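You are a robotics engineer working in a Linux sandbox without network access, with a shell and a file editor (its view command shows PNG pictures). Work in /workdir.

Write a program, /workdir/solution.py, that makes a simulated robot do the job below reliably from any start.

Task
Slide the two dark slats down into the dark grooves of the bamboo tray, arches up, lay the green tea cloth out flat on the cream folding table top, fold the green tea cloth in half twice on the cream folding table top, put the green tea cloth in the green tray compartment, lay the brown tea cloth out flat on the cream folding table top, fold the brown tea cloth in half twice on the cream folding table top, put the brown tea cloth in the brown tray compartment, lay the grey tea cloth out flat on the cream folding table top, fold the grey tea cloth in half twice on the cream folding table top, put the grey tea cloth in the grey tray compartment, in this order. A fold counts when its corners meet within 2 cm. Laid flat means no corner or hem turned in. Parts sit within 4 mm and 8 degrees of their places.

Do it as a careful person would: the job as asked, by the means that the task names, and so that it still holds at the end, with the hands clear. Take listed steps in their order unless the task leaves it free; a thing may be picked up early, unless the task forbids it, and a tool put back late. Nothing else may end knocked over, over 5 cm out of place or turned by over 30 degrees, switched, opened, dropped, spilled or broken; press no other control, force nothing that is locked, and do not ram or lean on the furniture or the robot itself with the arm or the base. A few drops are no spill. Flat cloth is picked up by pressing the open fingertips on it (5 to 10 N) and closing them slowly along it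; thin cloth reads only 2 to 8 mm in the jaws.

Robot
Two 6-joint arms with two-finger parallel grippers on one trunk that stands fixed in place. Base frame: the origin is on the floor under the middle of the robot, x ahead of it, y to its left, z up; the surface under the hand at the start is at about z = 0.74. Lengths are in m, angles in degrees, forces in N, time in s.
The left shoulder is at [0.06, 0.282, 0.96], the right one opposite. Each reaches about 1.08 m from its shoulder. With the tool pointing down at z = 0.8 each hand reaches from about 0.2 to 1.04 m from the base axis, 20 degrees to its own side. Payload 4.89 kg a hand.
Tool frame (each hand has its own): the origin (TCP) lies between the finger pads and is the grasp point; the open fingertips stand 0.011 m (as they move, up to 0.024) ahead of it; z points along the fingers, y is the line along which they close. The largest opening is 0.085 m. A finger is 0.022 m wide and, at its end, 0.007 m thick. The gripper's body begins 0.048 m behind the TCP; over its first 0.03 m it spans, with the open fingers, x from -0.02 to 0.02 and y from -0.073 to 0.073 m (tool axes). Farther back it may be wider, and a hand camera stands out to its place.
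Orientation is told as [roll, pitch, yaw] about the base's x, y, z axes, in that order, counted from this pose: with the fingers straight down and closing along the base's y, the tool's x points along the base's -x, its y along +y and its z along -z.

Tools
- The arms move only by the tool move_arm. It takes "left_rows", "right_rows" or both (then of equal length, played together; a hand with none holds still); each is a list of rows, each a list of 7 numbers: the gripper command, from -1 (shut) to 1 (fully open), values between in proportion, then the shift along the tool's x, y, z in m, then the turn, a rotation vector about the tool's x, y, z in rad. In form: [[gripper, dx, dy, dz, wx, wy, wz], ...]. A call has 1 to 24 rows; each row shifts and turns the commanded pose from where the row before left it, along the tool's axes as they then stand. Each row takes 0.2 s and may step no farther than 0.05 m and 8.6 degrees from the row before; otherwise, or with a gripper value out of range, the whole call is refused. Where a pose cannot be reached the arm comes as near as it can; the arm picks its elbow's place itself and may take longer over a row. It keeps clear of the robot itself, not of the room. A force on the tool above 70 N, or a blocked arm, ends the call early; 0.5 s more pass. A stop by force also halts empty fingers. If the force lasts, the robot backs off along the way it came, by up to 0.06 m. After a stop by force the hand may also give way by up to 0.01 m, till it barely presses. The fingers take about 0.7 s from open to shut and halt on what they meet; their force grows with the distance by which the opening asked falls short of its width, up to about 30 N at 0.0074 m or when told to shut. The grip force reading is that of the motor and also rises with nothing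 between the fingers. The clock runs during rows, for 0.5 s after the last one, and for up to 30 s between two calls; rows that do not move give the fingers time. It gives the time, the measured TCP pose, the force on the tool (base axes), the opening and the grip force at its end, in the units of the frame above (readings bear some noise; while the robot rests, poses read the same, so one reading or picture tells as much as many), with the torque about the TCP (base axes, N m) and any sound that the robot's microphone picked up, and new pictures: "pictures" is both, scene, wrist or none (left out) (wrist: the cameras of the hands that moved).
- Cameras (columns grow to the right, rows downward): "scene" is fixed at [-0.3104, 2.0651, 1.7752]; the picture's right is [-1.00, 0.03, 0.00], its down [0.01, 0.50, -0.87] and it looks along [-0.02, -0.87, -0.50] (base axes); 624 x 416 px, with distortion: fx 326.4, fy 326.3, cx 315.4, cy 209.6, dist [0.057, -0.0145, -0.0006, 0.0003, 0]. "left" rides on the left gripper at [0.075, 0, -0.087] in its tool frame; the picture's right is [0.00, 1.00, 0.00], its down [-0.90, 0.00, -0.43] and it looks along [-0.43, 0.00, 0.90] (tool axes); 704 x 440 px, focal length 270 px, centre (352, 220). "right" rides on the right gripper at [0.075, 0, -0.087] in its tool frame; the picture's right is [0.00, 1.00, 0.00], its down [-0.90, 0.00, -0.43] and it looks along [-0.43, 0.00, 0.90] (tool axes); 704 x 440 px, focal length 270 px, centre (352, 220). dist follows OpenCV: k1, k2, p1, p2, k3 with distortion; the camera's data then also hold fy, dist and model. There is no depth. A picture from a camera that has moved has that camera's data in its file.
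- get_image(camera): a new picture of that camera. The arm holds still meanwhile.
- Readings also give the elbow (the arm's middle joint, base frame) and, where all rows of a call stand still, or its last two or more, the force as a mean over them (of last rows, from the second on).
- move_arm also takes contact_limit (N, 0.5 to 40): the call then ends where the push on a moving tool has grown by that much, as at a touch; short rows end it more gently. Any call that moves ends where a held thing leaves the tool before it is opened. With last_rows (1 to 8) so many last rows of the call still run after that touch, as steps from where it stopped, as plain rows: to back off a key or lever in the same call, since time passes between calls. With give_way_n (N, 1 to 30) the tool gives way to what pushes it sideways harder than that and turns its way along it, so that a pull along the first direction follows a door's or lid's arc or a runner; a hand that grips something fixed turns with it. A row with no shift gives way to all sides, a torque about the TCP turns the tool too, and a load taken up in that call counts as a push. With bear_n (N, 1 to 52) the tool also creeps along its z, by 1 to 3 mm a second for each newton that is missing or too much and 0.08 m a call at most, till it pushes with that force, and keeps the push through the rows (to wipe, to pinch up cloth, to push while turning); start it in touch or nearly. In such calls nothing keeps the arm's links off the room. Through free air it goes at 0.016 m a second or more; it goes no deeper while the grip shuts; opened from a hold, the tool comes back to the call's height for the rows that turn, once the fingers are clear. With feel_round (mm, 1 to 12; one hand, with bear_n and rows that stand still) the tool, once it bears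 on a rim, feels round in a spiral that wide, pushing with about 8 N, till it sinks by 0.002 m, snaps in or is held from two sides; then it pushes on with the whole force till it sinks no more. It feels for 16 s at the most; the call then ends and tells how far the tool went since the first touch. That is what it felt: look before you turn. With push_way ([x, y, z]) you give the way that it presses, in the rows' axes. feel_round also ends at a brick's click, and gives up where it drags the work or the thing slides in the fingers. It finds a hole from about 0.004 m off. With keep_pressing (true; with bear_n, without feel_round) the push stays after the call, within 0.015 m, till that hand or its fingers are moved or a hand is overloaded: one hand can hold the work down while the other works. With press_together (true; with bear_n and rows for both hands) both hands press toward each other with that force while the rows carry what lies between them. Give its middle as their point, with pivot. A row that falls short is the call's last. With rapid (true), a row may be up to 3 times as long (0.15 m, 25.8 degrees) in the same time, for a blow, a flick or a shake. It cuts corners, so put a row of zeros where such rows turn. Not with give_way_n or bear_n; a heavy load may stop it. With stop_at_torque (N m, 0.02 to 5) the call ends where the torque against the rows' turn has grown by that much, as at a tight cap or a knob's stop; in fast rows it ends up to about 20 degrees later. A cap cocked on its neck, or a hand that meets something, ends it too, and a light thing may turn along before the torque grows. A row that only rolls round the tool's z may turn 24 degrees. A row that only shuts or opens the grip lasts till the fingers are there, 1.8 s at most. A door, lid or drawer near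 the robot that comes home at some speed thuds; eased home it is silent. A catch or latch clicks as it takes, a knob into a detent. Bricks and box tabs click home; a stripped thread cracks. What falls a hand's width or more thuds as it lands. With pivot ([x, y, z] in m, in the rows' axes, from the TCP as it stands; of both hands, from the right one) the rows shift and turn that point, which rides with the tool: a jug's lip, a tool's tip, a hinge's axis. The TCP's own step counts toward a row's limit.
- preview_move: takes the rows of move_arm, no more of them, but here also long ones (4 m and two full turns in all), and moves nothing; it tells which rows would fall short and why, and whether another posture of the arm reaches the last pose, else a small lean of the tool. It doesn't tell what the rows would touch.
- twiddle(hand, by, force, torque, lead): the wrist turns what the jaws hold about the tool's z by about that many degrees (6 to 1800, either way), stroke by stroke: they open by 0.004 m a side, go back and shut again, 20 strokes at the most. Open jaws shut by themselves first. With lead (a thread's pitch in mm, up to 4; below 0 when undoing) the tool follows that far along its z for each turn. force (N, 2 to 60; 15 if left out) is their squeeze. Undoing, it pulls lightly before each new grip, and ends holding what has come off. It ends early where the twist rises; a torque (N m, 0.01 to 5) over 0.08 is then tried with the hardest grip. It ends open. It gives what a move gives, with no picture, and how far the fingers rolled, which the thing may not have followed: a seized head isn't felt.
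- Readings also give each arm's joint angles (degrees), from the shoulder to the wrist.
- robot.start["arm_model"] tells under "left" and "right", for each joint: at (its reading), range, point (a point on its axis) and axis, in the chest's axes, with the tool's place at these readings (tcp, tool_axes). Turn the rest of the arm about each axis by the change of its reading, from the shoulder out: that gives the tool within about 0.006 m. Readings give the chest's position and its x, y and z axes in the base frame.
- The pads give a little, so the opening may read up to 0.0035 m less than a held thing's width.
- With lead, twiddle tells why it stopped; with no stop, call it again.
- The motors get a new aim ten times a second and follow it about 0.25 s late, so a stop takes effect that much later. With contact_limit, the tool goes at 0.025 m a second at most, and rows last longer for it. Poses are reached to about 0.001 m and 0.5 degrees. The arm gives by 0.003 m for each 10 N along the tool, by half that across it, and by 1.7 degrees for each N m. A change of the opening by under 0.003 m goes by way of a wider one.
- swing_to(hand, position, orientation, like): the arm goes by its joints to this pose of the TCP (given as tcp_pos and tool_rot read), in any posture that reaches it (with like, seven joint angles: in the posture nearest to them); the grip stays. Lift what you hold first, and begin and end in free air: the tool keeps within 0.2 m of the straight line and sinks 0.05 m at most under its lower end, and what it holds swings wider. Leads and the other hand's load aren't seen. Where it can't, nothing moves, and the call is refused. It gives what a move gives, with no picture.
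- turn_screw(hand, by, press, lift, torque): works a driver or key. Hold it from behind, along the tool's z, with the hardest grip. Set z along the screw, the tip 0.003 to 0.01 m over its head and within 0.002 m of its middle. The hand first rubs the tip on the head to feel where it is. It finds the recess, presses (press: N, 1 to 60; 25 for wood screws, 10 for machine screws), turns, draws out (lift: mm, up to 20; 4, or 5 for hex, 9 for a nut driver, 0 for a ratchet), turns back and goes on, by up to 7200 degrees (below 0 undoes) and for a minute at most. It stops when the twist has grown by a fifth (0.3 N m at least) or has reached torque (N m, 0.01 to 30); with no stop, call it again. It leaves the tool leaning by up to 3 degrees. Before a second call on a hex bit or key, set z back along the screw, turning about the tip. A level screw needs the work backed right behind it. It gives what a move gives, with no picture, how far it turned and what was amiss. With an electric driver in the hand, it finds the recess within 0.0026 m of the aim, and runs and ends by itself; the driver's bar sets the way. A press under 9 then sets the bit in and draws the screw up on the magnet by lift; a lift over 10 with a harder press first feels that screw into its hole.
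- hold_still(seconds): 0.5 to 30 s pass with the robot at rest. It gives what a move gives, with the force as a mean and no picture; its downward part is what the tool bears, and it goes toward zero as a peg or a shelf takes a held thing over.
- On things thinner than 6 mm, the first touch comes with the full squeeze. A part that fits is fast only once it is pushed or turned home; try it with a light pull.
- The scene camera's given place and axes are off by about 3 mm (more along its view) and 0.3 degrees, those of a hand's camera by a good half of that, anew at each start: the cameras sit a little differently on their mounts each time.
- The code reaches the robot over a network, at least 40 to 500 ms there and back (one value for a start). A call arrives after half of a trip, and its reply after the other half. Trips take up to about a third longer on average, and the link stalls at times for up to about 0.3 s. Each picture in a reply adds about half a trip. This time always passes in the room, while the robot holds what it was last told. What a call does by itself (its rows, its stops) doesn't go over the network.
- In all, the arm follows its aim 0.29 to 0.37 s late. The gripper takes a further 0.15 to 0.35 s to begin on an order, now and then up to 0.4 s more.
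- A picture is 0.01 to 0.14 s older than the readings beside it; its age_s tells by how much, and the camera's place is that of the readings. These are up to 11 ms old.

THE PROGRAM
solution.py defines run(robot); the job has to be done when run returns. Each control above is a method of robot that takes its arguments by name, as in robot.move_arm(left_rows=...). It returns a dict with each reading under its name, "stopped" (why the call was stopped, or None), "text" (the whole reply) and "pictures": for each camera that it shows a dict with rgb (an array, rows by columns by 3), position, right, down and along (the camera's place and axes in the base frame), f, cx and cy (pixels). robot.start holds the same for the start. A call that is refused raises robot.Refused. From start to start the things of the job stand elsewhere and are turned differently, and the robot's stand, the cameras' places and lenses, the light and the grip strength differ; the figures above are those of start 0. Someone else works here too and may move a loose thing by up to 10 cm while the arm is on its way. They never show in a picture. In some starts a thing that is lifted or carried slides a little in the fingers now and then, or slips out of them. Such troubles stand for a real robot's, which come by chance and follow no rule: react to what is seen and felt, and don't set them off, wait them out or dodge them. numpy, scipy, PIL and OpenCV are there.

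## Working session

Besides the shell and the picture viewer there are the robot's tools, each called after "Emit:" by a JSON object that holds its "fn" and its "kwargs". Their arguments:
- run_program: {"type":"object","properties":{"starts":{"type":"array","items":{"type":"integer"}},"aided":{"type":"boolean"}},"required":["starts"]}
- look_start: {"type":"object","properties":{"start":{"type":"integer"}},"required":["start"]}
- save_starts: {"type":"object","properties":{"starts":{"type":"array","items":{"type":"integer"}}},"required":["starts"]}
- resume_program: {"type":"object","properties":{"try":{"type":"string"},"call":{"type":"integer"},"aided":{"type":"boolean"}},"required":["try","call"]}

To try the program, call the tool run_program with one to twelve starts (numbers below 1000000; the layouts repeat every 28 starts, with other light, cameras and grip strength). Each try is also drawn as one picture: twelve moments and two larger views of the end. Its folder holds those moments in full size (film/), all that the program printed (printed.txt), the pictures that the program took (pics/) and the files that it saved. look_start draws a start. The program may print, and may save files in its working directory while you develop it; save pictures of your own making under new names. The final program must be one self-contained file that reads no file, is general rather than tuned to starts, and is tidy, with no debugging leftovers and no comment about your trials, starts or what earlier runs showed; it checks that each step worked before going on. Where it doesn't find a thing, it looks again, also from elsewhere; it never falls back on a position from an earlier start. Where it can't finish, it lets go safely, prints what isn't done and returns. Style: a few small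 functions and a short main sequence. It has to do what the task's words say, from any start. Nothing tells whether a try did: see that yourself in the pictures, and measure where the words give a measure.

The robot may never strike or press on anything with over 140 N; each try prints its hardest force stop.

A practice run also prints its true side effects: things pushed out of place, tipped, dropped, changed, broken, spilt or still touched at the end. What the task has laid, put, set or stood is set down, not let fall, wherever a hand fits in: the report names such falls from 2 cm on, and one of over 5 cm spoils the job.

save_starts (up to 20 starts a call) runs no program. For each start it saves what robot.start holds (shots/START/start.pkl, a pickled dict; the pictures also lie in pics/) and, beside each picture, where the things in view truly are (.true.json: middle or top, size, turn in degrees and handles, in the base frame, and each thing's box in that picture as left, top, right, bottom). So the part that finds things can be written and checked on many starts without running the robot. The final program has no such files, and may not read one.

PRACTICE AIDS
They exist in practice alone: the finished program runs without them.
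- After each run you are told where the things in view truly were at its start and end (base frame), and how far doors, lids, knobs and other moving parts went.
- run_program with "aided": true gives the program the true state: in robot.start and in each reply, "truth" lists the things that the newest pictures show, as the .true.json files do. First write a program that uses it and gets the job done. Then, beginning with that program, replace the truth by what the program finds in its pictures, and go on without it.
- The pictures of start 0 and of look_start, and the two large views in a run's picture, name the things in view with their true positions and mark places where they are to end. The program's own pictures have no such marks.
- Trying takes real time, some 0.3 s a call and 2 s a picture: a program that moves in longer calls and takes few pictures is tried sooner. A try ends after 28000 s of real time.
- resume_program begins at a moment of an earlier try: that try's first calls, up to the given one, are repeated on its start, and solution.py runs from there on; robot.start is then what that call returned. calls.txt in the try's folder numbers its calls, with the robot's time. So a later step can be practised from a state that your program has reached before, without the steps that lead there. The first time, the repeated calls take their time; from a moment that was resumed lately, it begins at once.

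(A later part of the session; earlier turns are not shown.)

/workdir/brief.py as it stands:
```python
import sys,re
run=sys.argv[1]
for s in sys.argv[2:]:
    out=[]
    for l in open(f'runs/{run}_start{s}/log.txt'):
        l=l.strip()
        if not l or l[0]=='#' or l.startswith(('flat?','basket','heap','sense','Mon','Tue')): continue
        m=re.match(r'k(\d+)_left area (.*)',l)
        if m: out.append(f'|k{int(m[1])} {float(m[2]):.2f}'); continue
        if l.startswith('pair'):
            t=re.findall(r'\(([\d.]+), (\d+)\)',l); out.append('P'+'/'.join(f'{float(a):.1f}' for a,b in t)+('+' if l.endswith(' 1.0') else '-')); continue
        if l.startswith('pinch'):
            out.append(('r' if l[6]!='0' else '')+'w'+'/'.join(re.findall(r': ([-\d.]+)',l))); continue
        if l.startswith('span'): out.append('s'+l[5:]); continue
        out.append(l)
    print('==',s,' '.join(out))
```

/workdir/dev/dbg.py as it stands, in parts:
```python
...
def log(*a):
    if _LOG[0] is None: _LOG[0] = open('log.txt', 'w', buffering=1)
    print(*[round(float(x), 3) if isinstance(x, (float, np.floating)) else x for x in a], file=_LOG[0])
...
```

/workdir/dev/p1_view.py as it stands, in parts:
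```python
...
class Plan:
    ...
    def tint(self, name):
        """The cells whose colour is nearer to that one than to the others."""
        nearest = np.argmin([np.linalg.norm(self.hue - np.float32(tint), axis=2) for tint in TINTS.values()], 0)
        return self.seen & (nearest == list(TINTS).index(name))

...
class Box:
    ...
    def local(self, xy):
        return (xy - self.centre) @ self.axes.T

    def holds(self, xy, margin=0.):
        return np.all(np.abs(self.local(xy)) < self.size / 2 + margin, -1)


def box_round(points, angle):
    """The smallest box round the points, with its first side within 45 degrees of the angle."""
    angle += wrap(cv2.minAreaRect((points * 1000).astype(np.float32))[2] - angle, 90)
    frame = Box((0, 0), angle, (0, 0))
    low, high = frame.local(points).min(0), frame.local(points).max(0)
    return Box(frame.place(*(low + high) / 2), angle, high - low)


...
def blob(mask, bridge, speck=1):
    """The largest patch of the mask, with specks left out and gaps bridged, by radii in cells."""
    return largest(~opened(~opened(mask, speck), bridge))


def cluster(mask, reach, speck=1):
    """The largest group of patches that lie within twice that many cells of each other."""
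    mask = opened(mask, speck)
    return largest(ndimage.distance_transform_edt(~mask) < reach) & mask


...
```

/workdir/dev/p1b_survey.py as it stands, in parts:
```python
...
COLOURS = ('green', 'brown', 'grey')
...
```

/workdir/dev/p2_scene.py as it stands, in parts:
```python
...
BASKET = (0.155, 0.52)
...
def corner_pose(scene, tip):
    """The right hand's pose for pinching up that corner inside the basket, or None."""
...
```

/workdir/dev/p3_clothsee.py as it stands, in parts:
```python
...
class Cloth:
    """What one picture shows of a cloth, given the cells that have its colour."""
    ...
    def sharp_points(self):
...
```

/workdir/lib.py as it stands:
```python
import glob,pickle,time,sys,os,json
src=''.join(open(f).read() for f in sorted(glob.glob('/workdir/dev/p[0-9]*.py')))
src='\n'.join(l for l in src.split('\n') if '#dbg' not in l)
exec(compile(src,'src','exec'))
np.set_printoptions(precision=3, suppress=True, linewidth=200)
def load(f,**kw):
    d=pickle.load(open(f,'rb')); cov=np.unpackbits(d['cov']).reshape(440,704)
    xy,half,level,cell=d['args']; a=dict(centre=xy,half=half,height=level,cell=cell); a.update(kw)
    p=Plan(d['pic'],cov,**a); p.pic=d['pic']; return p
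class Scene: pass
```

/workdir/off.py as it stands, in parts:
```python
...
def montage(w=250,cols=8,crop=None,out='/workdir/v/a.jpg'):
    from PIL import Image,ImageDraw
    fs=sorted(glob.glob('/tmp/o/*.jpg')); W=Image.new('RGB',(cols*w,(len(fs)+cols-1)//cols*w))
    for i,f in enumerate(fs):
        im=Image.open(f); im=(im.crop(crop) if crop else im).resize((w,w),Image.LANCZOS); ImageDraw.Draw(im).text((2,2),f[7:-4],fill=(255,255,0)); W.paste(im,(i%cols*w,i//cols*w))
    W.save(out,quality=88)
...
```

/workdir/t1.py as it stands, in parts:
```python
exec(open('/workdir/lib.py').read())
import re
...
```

View /workdir/v/a.jpg

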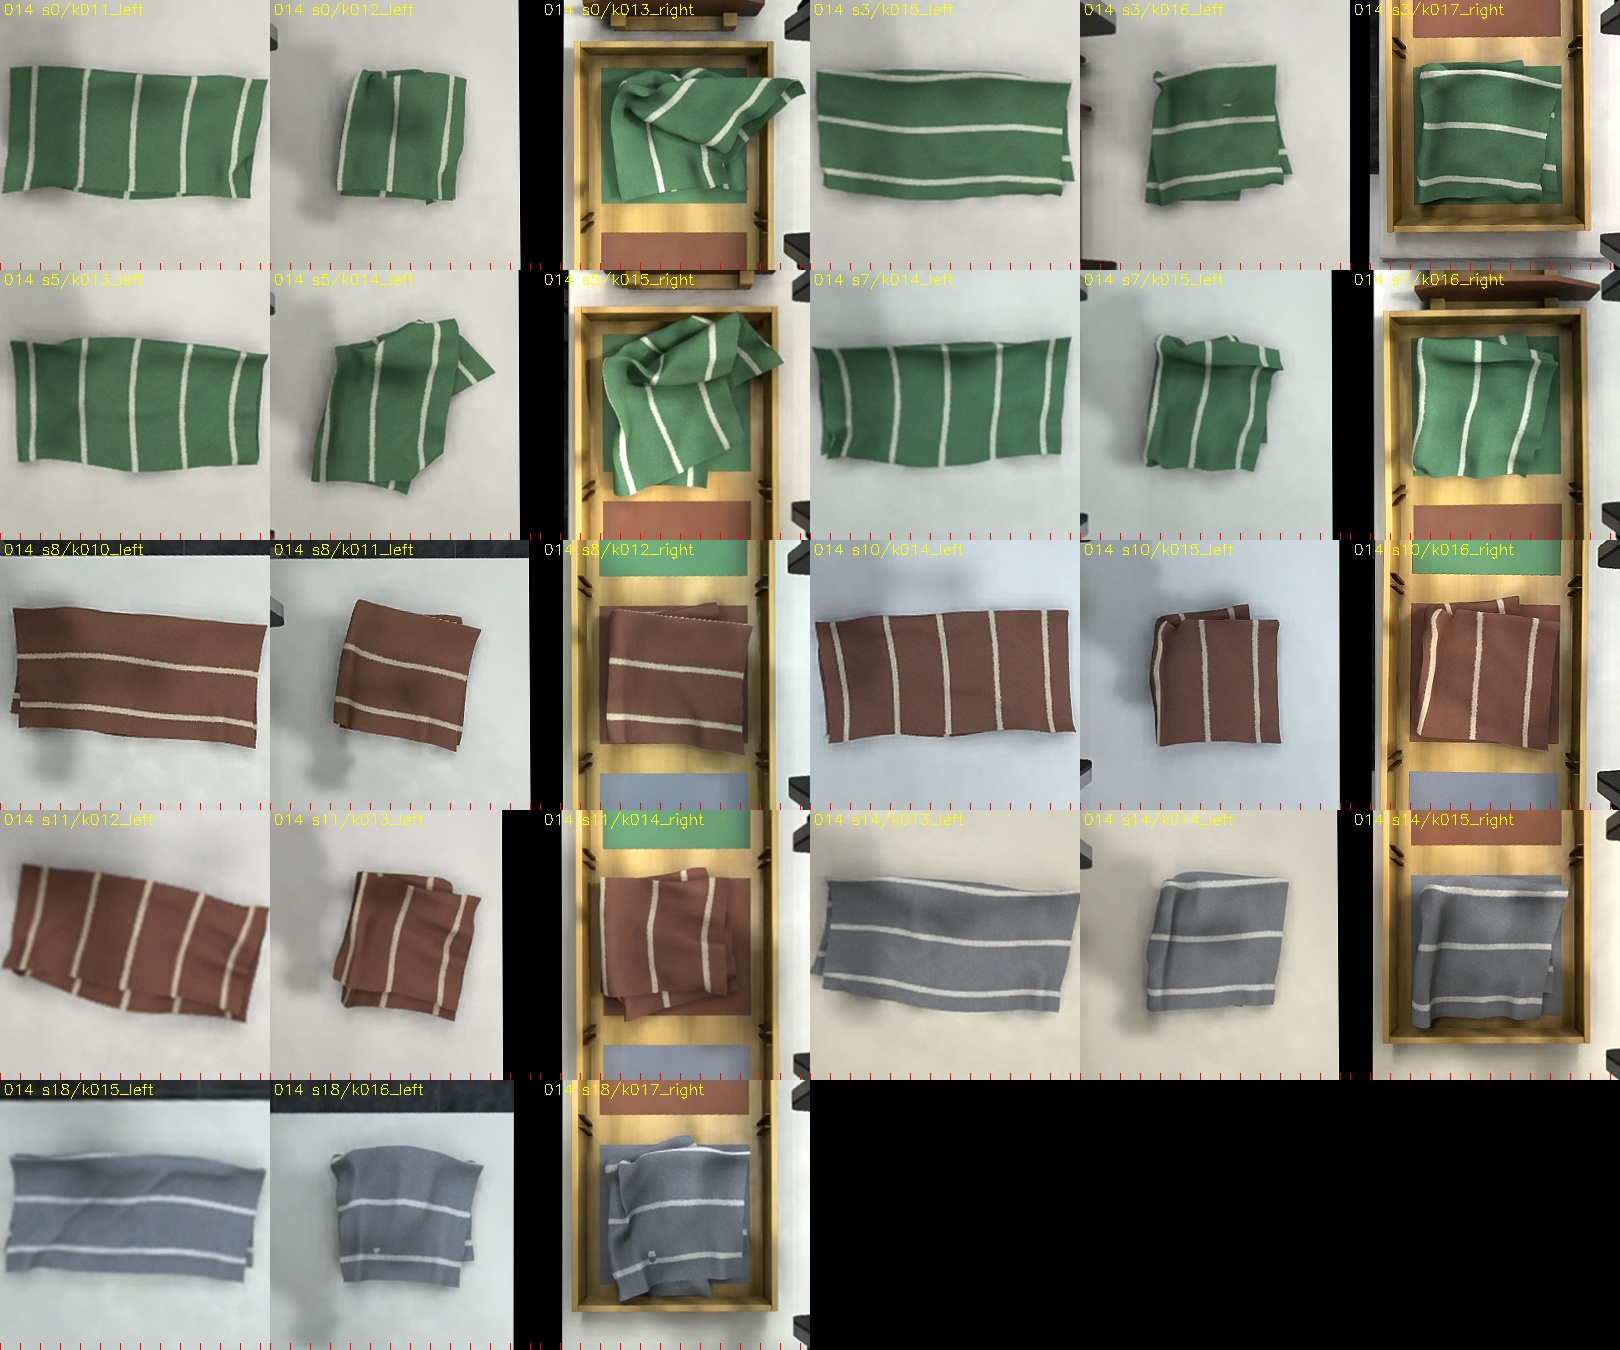

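```bash
cd /workdir; echo "if os.path.exists('/workdir/v/a.jpg'): os.remove('/workdir/v/a.jpg')
def montage(ims,cols,size=None):
    ims=[cv2.resize(np.float32(i),size) if size else i for i in ims]
    while len(ims)%cols: ims.append(ims[0]*0)
    cv2.imwrite('/workdir/v/a.jpg',np.clip(np.vstack([np.hstack(ims[k:k+cols]) for k in range(0,len(ims),cols)])[...,::-1],0,255).astype(np.uint8))" >> lib.py; python3 - <<'E'
exec(open('/workdir/lib.py').read())
import re
ims=[]
for s in (0,3,5,7,8,10,11,13,14,18,21,26):
    L=[l.split()[0] for l in open(f'runs/014_start{s}/log.txt') if ' basket ' in l and l[0]=='k']
    out=[]
    for k in L:
        p=load(f'runs/014_start{s}/{k}.pkl'); b=p.tint('blue')
        c=cluster(b,40); bx=box_round(p.xy[c],45); out.append(f"{k[1:4]}:{bx.size[0]*1000:.0f}x{bx.size[1]*1000:.0f}")
        if (not np.allclose(bx.size,BASKET,atol=0.014)) and len(ims)<4:
            im=p.rgb*200/np.percentile(p.rgb,95); im[b]=(255,255,0); im[c]=(255,0,255); cv2.putText(im,f'{s} {k}',(5,20),0,0.7,(255,0,0),2); ims.append(im)
    print(s,*out)
montage(ims,4,(380,380))
E
```

```text
0 001:156x520 002:155x520 003:155x520 005:155x520 014:156x240 015:156x240 016:156x240 017:156x241
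3 001:157x526 002:156x527 003:156x527 005:155x521
5 001:154x514 002:152x514 003:153x514 005:153x514 016:152x311 017:152x311 018:152x312 019:152x311
7 001:154x519 002:153x514 003:153x514 005:153x515
8 001:154x516 002:153x515 003:154x515 005:153x514 013:154x518 015:154x516
10 001:155x518 002:154x517 003:154x517 005:154x515 017:155x520 019:155x518
11 001:156x523 002:155x520 003:155x520 005:154x524 015:155x521 017:154x520
13 001:157x527 002:156x524 003:156x524 005:156x524
14 001:156x518 002:154x517 003:155x517 005:154x517 016:154x518 018:154x517
18 001:155x520 002:155x520 003:155x520 005:155x521 018:155x520 020:155x521
21 001:155x518 002:155x517 003:154x517 005:154x522
26 001:154x514 002:153x514 003:153x514 005:153x515
```

View /workdir/v/a.jpg

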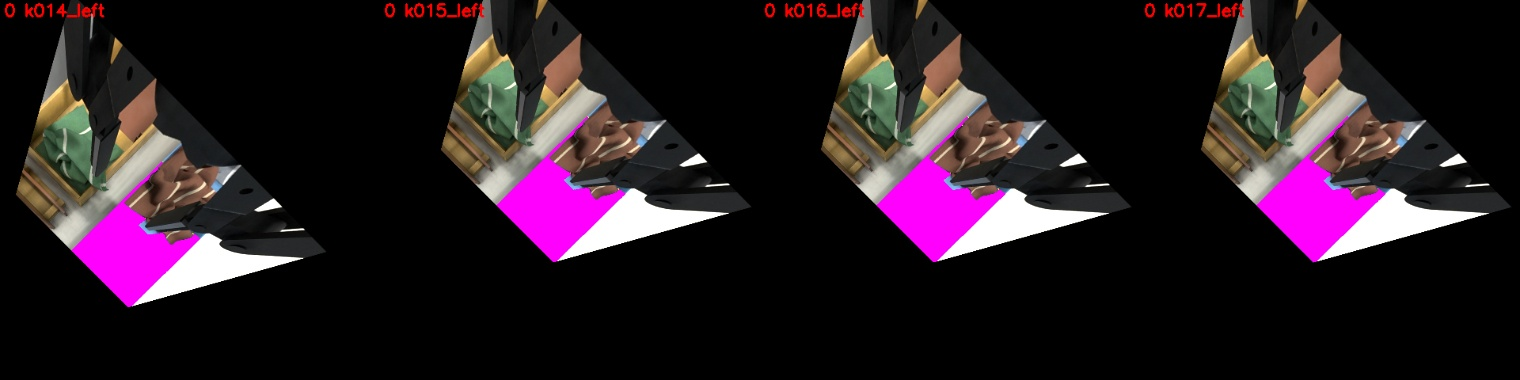

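```bash
cd /workdir; grep -A14 PLACED runs/014_start0/log.txt | cut -c1-190; grep -h "blocked" runs/014_start*/log.txt | cut -c1-200; python3 - <<'E'
exec(open('/workdir/lib.py').read())
for s in (0,3,5,7,8,10,11,13,14,18,21,26):
    L=[l.split()[0] for l in open(f'runs/014_start{s}/log.txt') if ' basket ' in l and l[0]=='k']
    F=[l.split()[2:] for l in open(f'runs/014_start{s}/log.txt') if ' fetch ' in l]
    p=load(f'runs/014_start{s}/{L[2]}.pkl'); sc=Scene(); sc.basket=box_round(p.xy[cluster(p.tint('blue'),40)],45); o=''
    for col in COLOURS:
        cells=blob(p.tint(col)&sc.basket.holds(p.xy,-0.004),6,2)
        q=load(f'runs/014_start{s}/{L[2]}.pkl',centre=p.xy[cells].mean(0),half=0.16,height=0.005,cell=0.001)
        c=Cloth(q,q.tint(col)&sc.basket.holds(q.xy,-0.004))
        T=sorted([t for t in c.sharp_points() if corner_pose(sc,t) is not None],key=lambda t:-t.score)[:3]
        o+=f' {col} '+' '.join(f'{t.score:.2f}'[1:]+'@%d,%d'%tuple(sc.basket.local(t.xy)*1000) for t in T)
    print(s,o,F[0])
E
```

```text
PLACED 258.7
  #124 t262 n8 3.0/3s L 0.873 0.310 h0.113 y-46 l0 e[1 1 3] w19.7
  #125 t264 n5 1.9/2s L 0.872 0.309 h0.018 y-46 l0 w19.8
  #126 t265 n1 1.5/5s L 0.872 0.309 h0.018 y-46 l0 w3.1
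  #127 t269 n16 4.1/9s L 0.598 0.032 h0.019 y-45 l1 w3.1 ROOM -0.013
  #128 t271 n1 1.5/7s L 0.598 0.032 h0.020 y-45 l0 w20.1 ROOM -0.013
  #129 t272 n3 1.3/2s L 0.597 0.032 h0.069 y-45 l0 e[ -1  -1 -41] w20.1 ROOM -0.031
  #130 t274 n8 1.7/3s L 0.597 0.032 h0.069 y-45 l0 e[-108   76 -269] w85.3 ROOM -0.063
  #131 t275 n1 1.1/2s L 0.597 0.032 h0.069 y-45 l0 e[ -1  -1 -41] w85.3 ROOM -0.031
  #132 t276 n8 1.1/2s L 0.597 0.032 h0.069 y-45 l0 e[-108   76 -269] w85.3 ROOM -0.063
k014_left basket [-0.287  0.186] 45.556 [0.156 0.24 ]
  #134 t278 n1 1.7/2s L 0.597 0.032 h0.069 y-45 l0 e[  0   0 -41] w85.3 ROOM -0.032
  #135 t279 n8 1.2/2s L 0.597 0.032 h0.069 y-45 l0 e[ -22   -9 -269] w85.3 ROOM -0.038
  #136 t280 n1 1.1/1s L 0.597 0.032 h0.069 y-45 l0 e[  0   0 -41] w85.3 ROOM -0.032
  #137 t281 n8 1.1/1s L 0.597 0.032 h0.069 y-45 l0 e[ -22   -9 -269] w85.3 ROOM -0.038
  #153 t339 n8 2.0/2s L 0.684 -0.045 h0.278 y-111 l7 e[-13   6 -60] w85.1 ROOM -0.012 STOP row 7 (left hand): the arm was blocked (arm near the other arm); the commanded pose is no
0  green .99@71,99 .15@-11,96 .08@-72,92 brown .00@-68,80 .00@69,-75 .97@69,71 grey .74@72,-105 .57@-73,-149 .07@-22,-80 ['green', '0.981']
3  green .99@70,98 .25@71,238 .10@-14,94 brown .00@-67,79 .00@69,-77 .96@70,68 grey .72@71,-108 .56@-73,-152 .09@-24,-83 ['green', '0.963']
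5  green .00@68,97 .24@70,238 .14@-13,94 brown .00@-68,79 .00@69,-72 .97@69,69 grey .78@71,-104 .54@-72,-148 .11@-23,-80 ['green', '0.844']
7  green .98@69,98 .12@-71,92 .12@-14,95 brown .00@-69,77 .00@69,-74 .94@69,70 grey .74@67,-102 .61@-72,-148 .12@-24,-80 ['green', '0.977']
8  green .98@69,97 .12@-13,95 .05@-71,92 brown .00@-68,81 .00@69,-73 .99@69,71 grey .60@-72,-149 .13@64,-93 .10@-22,-79 ['brown', '1.0']
10  green .99@69,97 .09@-15,94 .05@-71,91 brown .00@-69,78 .00@69,-75 .98@69,71 grey .73@70,-104 .60@-72,-150 .15@-72,-207 ['brown', '1.0']
11  green .99@70,99 .14@-13,96 .13@-72,94 brown .00@-68,80 .00@70,-73 .97@69,71 grey .62@-72,-150 .56@64,-97 .16@-73,-208 ['brown', '1.0']
13  green .00@70,97 .12@-13,96 .06@-72,93 brown .00@-69,81 .00@70,-75 .99@70,71 grey .73@71,-106 .57@-73,-151 .10@-22,-81 ['brown', '1.0']
14  green .99@70,97 .13@-72,92 .13@-12,95 brown .00@-66,79 .00@68,-75 .99@70,70 grey .73@71,-104 .62@-72,-150 .15@-72,-209 ['grey', '0.896']
18  green .00@69,97 .14@-12,96 .13@-73,94 brown .00@-69,80 .00@69,-73 .98@70,70 grey .76@72,-105 .62@-72,-149 .10@-23,-79 ['grey', '0.674']
21  green .99@71,99 .13@-13,96 .08@-69,96 brown .00@-66,80 .00@70,-73 .98@69,70 grey .63@-71,-149 .33@64,-94 .08@-24,-81 ['grey', '0.813']
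26  green .99@70,97 .10@-15,94 .05@-71,90 brown .00@-68,79 .00@69,-74 .98@68,69 grey .57@-72,-149 .16@62,-93 .10@-23,-80 ['grey', '0.636']
```

```bash
cd /workdir; python3 brief.py 014 0 3 5 7 8 10 11 13 14 18 21 26 | sed -E 's/\[[^]]*\]//g; s/worth [0-9.]+//g; s/rect\? +[-0-9. ]+//g; s/room [0-9.]+//; s/k[0-9]+_(left|right) basket +[0-9.]+//g; s/ +/ /g' | cut -c1-900; grep -A9 HALF runs/014_start8/log.txt | cut -c1-200
```

```text
== 0 FACE 0 STYLE 2 Mon Dec 21 23:36:07 2026 k004_right fetch green 0.981 w2.3 |k6 0.62 CONE P0.0/1.0- w3.1/2.7 s0.215 |k7 0.80 P1.0/1.0- w1.9/0.1 rw2.6 s0.184 |k8 0.95 pull |k9 0.97 P1.0/1.0- w1.5/2.2 s0.169 |k10 0.97 FLAT 186.8 w2.2/2.8 |k11 0.50 HALF 209.0 w7.7/2.6 |k12 0.24 QUARTER 231.8 w1.9 PLACED 258.7 END Trouble('the basket is not to be seen')
== 3 FACE 180 STYLE 2 Mon Dec 21 23:39:21 2026 k004_right fetch green 0.963 w1.9 |k6 0.40 CONE P0.0/0.6+ w1.9/3.1 s0.137 |k7 0.64 P1.0/0.6- w2.9/3.2 s0.145 |k8 0.93 pull |k9 0.96 P1.0/1.0+ w2.9/0.6 rw2.7 s0.168 |k10 0.95 pull |k11 0.97 P0.8/1.0+ w2.5/2.3 s0.157 |k12 0.90 pull |k13 0.96 P1.0/1.0- w1.8/2.3 s0.158 |k14 0.96 FLAT 271.3 w3.0/2.0 |k15 0.49 HALF 293.8 w3.0/2.8 |k16 0.27 QUARTER 316.9 w4.0 PLACED 344.9 END Cap()
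== 5 FACE 0 STYLE 0 Mon Dec 21 23:37:47 2026 k004_right fetch green 0.844 w1.6 |k6 0.59 CONE P0.0/0.6+ w2.6/2.5 s0.183 |k7 0.87 pull |k8 0.90 P1.0/1.0- w1.6/2.4 s0.189 |k9 0.92 pull |k10 0.94 P1.0/1.0+ w1.6/2.2 s0.173 |k11 0.93 pull |k12 0.95 FLAT 187.1 w2.5/2.2 |k13 0.50 HALF 207.3 w2.3/2.1 |k14 0.33 QUARTER 228.4 w1.9 PLACED 253.2 END Trouble('the basket is not to be seen')
== 7 FACE 180 STYLE 0 Mon Dec 21 23:36:04 2026 k004_right fetch green 0.977 w2.0 |k6 0.50 CONE P0.0/0.6+ w2.9/5.9 s0.16 |k7 0.53 single right 0.502 w1.9 |k8 0.44 CONE P0.0/0.3+ w2.8/3.1 s0.133 |k9 0.64 single right 1.0 w1.6 |k10 0.39 P1.0/0.6+ w0.0/2.7 rw3.0 s0.19 |k11 0.49 P1.0/0.4- w2.5/2.2 s0.181 |k12 0.58 P0.9/1.0+ w2.4/1.8 s0.167 |k13 0.91 EASY FLAT 295.1 w2.5/2.1 |k14 0.47 HALF 317.3 w3.0/2.3 |k15 0.24 QUARTER 341.0 w10.0 PLACED 367.8 END Cap()
== 8 FACE 0 STYLE 2 Mon Dec 21 23:39:30 2026 k004_right fetch brown 1.0 w2.2 |k6 0.63 CONE P0.0/1.0- w2.2/6.8 s0.208 |k7 0.81 P1.0/1.0- w1.9/2.0 s0.157 |k8 0.92 pull |k9 0.96 FLAT 144.6 w2.1/2.6 |k10 0.49 HALF 167.1 w5.0/2.1 |k11 0.27 QUARTER 190.3 w2.8 PLACED 217.9 k014_right fetch grey 0.76 w4.6 |k16 0.40 CONE P0.0/0.6- w2.6/8.4 s0.204 |k17 0.62 P1.0/1.0+ w2.1/2.6 s0.158 |k18 0.87 END Cap()
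== 10 FACE 180 STYLE 2 Mon Dec 21 23:37:45 2026 k004_right fetch brown 1.0 w2.8 |k6 0.45 CONE P0.0/0.6+ w2.5/4.2 s0.176 |k7 0.57 single right 1.0 w2.9 |k8 0.29 CONE P0.0/0.6- w2.8/4.1 s0.119 |k9 0.44 P1.0/0.9+ w2.6/2.0 s0.19 |k10 0.85 pull |k11 0.89 P1.0/1.0+ w2.6/2.8 s0.168 |k12 0.93 pull |k13 0.96 FLAT 249.9 w2.8/2.6 |k14 0.49 HALF 272.6 w3.3/2.5 |k15 0.26 QUARTER 296.6 w3.2 PLACED 323.3 k018_right fetch grey 0.77 w2.8 END Cap()
== 11 FACE 0 STYLE 0 Mon Dec 21 23:36:02 2026 k004_right fetch brown 1.0 w0.0 rw0.2 rw2.2 |k6 0.60 CONE P0.0/1.0- w2.4/2.6 s0.193 |k7 0.72 P1.0/1.0- w2.3/2.5 s0.143 |k8 0.85 pull |k9 0.88 P1.0/1.0- w2.6/1.2 rw0.0 rw2.0 s0.178 |k10 0.95 FLAT 206.6 w2.5/1.8 |k11 0.49 |k12 0.49 HALF 230.4 w2.3/2.7 |k13 0.27 QUARTER 252.1 w3.3 PLACED 278.8 k016_right fetch grey 0.689 w3.1 END Cap()
== 13 FACE 180 STYLE 0 Mon Dec 21 23:37:44 2026 k004_right fetch brown 1.0 w1.9 |k6 0.40 CONE P0.0/0.6- w2.6/9.7 s0.187 |k7 0.54 P1.0/1.0+ w1.8/2.3 s0.183 |k8 0.91 pull |k9 0.97 P1.0/1.0- w2.5/1.8 |k10 0.31 CONE P0.0/0.6+ w1.6/4.2 s0.133 |k11 0.45 single right 0.993 w1.9 |k12 0.29 CONE single right 0.372 w2.0 |k13 0.45 CONE P0.0/0.2+ w1.6/2.2 s0.174 |k14 0.78 single right 1.0 w2.9 |k15 0.50 single right 0.824 w2.5 |k16 0.33 END Cap()
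== 14 FACE 0 STYLE 2 Mon Dec 21 23:36:07 2026 k004_right fetch grey 0.896 w6.8 |k6 0.53 CONE P0.0/0.6- w1.9/1.5 s0.177 |k7 0.67 P1.0/1.0+ w1.9/2.0 s0.17 |k8 0.88 pull |k9 0.92 P1.0/1.0- w1.6/2.4 s0.168 |k10 0.93 pull |k11 0.97 P1.0/1.0- w2.0/2.8 s0.171 |k12 0.95 FLAT 210.3 w2.0/2.5 |k13 0.49 HALF 233.6 w2.8/3.2 |k14 0.28 QUARTER 255.2 w2.8 PLACED 282.1 k017_right fetch green 0.808 w2.4 END Cap()
== 18 FACE 180 STYLE 2 Mon Dec 21 23:37:47 2026 k004_right fetch grey 0.674 w7.8 |k6 0.33 single right 1.0 w2.6 |k7 0.39 CONE P0.0/0.6+ w2.2/3.4 s0.2 |k8 0.49 P0.2/0.7- w2.8/3.4 s0.169 |k9 0.62 P1.0/1.0+ w2.2/2.3 s0.167 |k10 0.93 pull |k11 0.97 P1.0/1.0- w2.2/2.9 s0.173 |k12 0.92 pull |k13 0.98 FLAT 239.6 w2.0/2.9 |k14 0.50 |k15 0.47 HALF 266.5 w2.6/2.3 |k16 0.29 QUARTER 289.1 w3.6 PLACED 316.7 k019_right fetch green 0.932 w2.3 END Cap()
== 21 FACE 0 STYLE 0 Mon Dec 21 23:39:23 2026 k004_right fetch grey 0.813 w2.6 |k6 0.38 CONE P0.0/0.6- w3.4/2.5 s0.17 |k7 0.51 single right 1.0 w2.6 |k8 0.38 CONE P0.0/0.6- w1.6/3.1 s0.233 |k9 0.52 single right 0.993 w2.7 |k10 0.27 CONE P0.0/0.6+ w3.3/2.1 s0.229 |k11 0.42 single right 0.464 w2.4 |k12 0.43 CONE P0.0/0.3- w3.0/4.1 s0.216 |k13 0.51 P0.6/1.0+ w1.7/3.3 s0.153 |k14 0.52 P0.8/0.8- w3.5/3.5 s0.152 |k15 0.51 END Cap()
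== 26 FACE 180 STYLE 0 Mon Dec 21 23:39:32 2026 k004_right fetch grey 0.636 w3.0 |k6 0.27 CONE single right 0.946 w3.9 |k7 0.36 single right 0.928 w2.6 |k8 0.48 CONE P0.0/0.6- w1.7/2.2 s0.171 |k9 0.56 single right 1.0 w2.7 |k10 0.41 single right 0.875 w2.4 |k11 0.33 CONE P0.0/0.5- w2.7/3.9 s0.141 |k12 0.60 single right 0.961 w1.9 |k13 0.42 CONE P0.0/0.6+ w3.1/3.1 s0.178 |k14 0.53 single right 0.311 w1.9 |k15 0.34 P0.9/0.9- w2.9/2.6 s0.283 |k16 0.41 END Cap()
HALF 167.1
room 0.019 [np.True_, np.True_]
  #79 t171 n8 3.5/3s R 0.692 0.108 h0.068 y130 l0 w34.9 L 0.641 0.169 h0.069 y-50 l18 w35.2
  #80 t172 n3 1.6/3s R 0.692 0.109 h0.005 y130 l0 w34.9 L 0.643 0.168 h0.006 y-50 l18 w35.2
  #81 t176 n14 3.7/21s R 0.692 0.109 h0.003 y130 l0 w6.1 F[-0.2  2.4  9.4] L 0.645 0.167 h0.005 y-50 l18 e[ 4 -1 -3] w4.4 F[ 0.9  0.8 11.1]
  #82 t178 n2 1.9/14s R 0.692 0.110 h0.022 y130 l0 e[ 0  1 -6] w5.0 L 0.645 0.167 h0.024 y-50 l18 e[ 0  0 -6] w2.1
pinch 0 {'right': 5.0, 'left': 2.1}
  #83 t180 n4 1.7/14s R 0.692 0.108 h0.130 y130 l0 w5.0 F[-1.4  2.8  0.5] L 0.641 0.168 h0.133 y-50 l18 w2.1 F[ 2.4 -2.9 -0.4]
  #86 t182 n2 2.2/11s R 0.738 0.145 h0.134 y130 l0 w5.0 F[-2.3  1.7 -0.1] L 0.686 0.206 h0.136 y-50 l18 w2.1 F[ 1.6 -2.8 -0.2]
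  #87 t185 n10 2.9/24s R 0.635 0.058 h0.006 y130 l0 w4.6 F[-1.1  3.1  2.5] L 0.582 0.118 h0.011 y-50 l18 w2.1 F[ 2.  -1.8  0. ]
```

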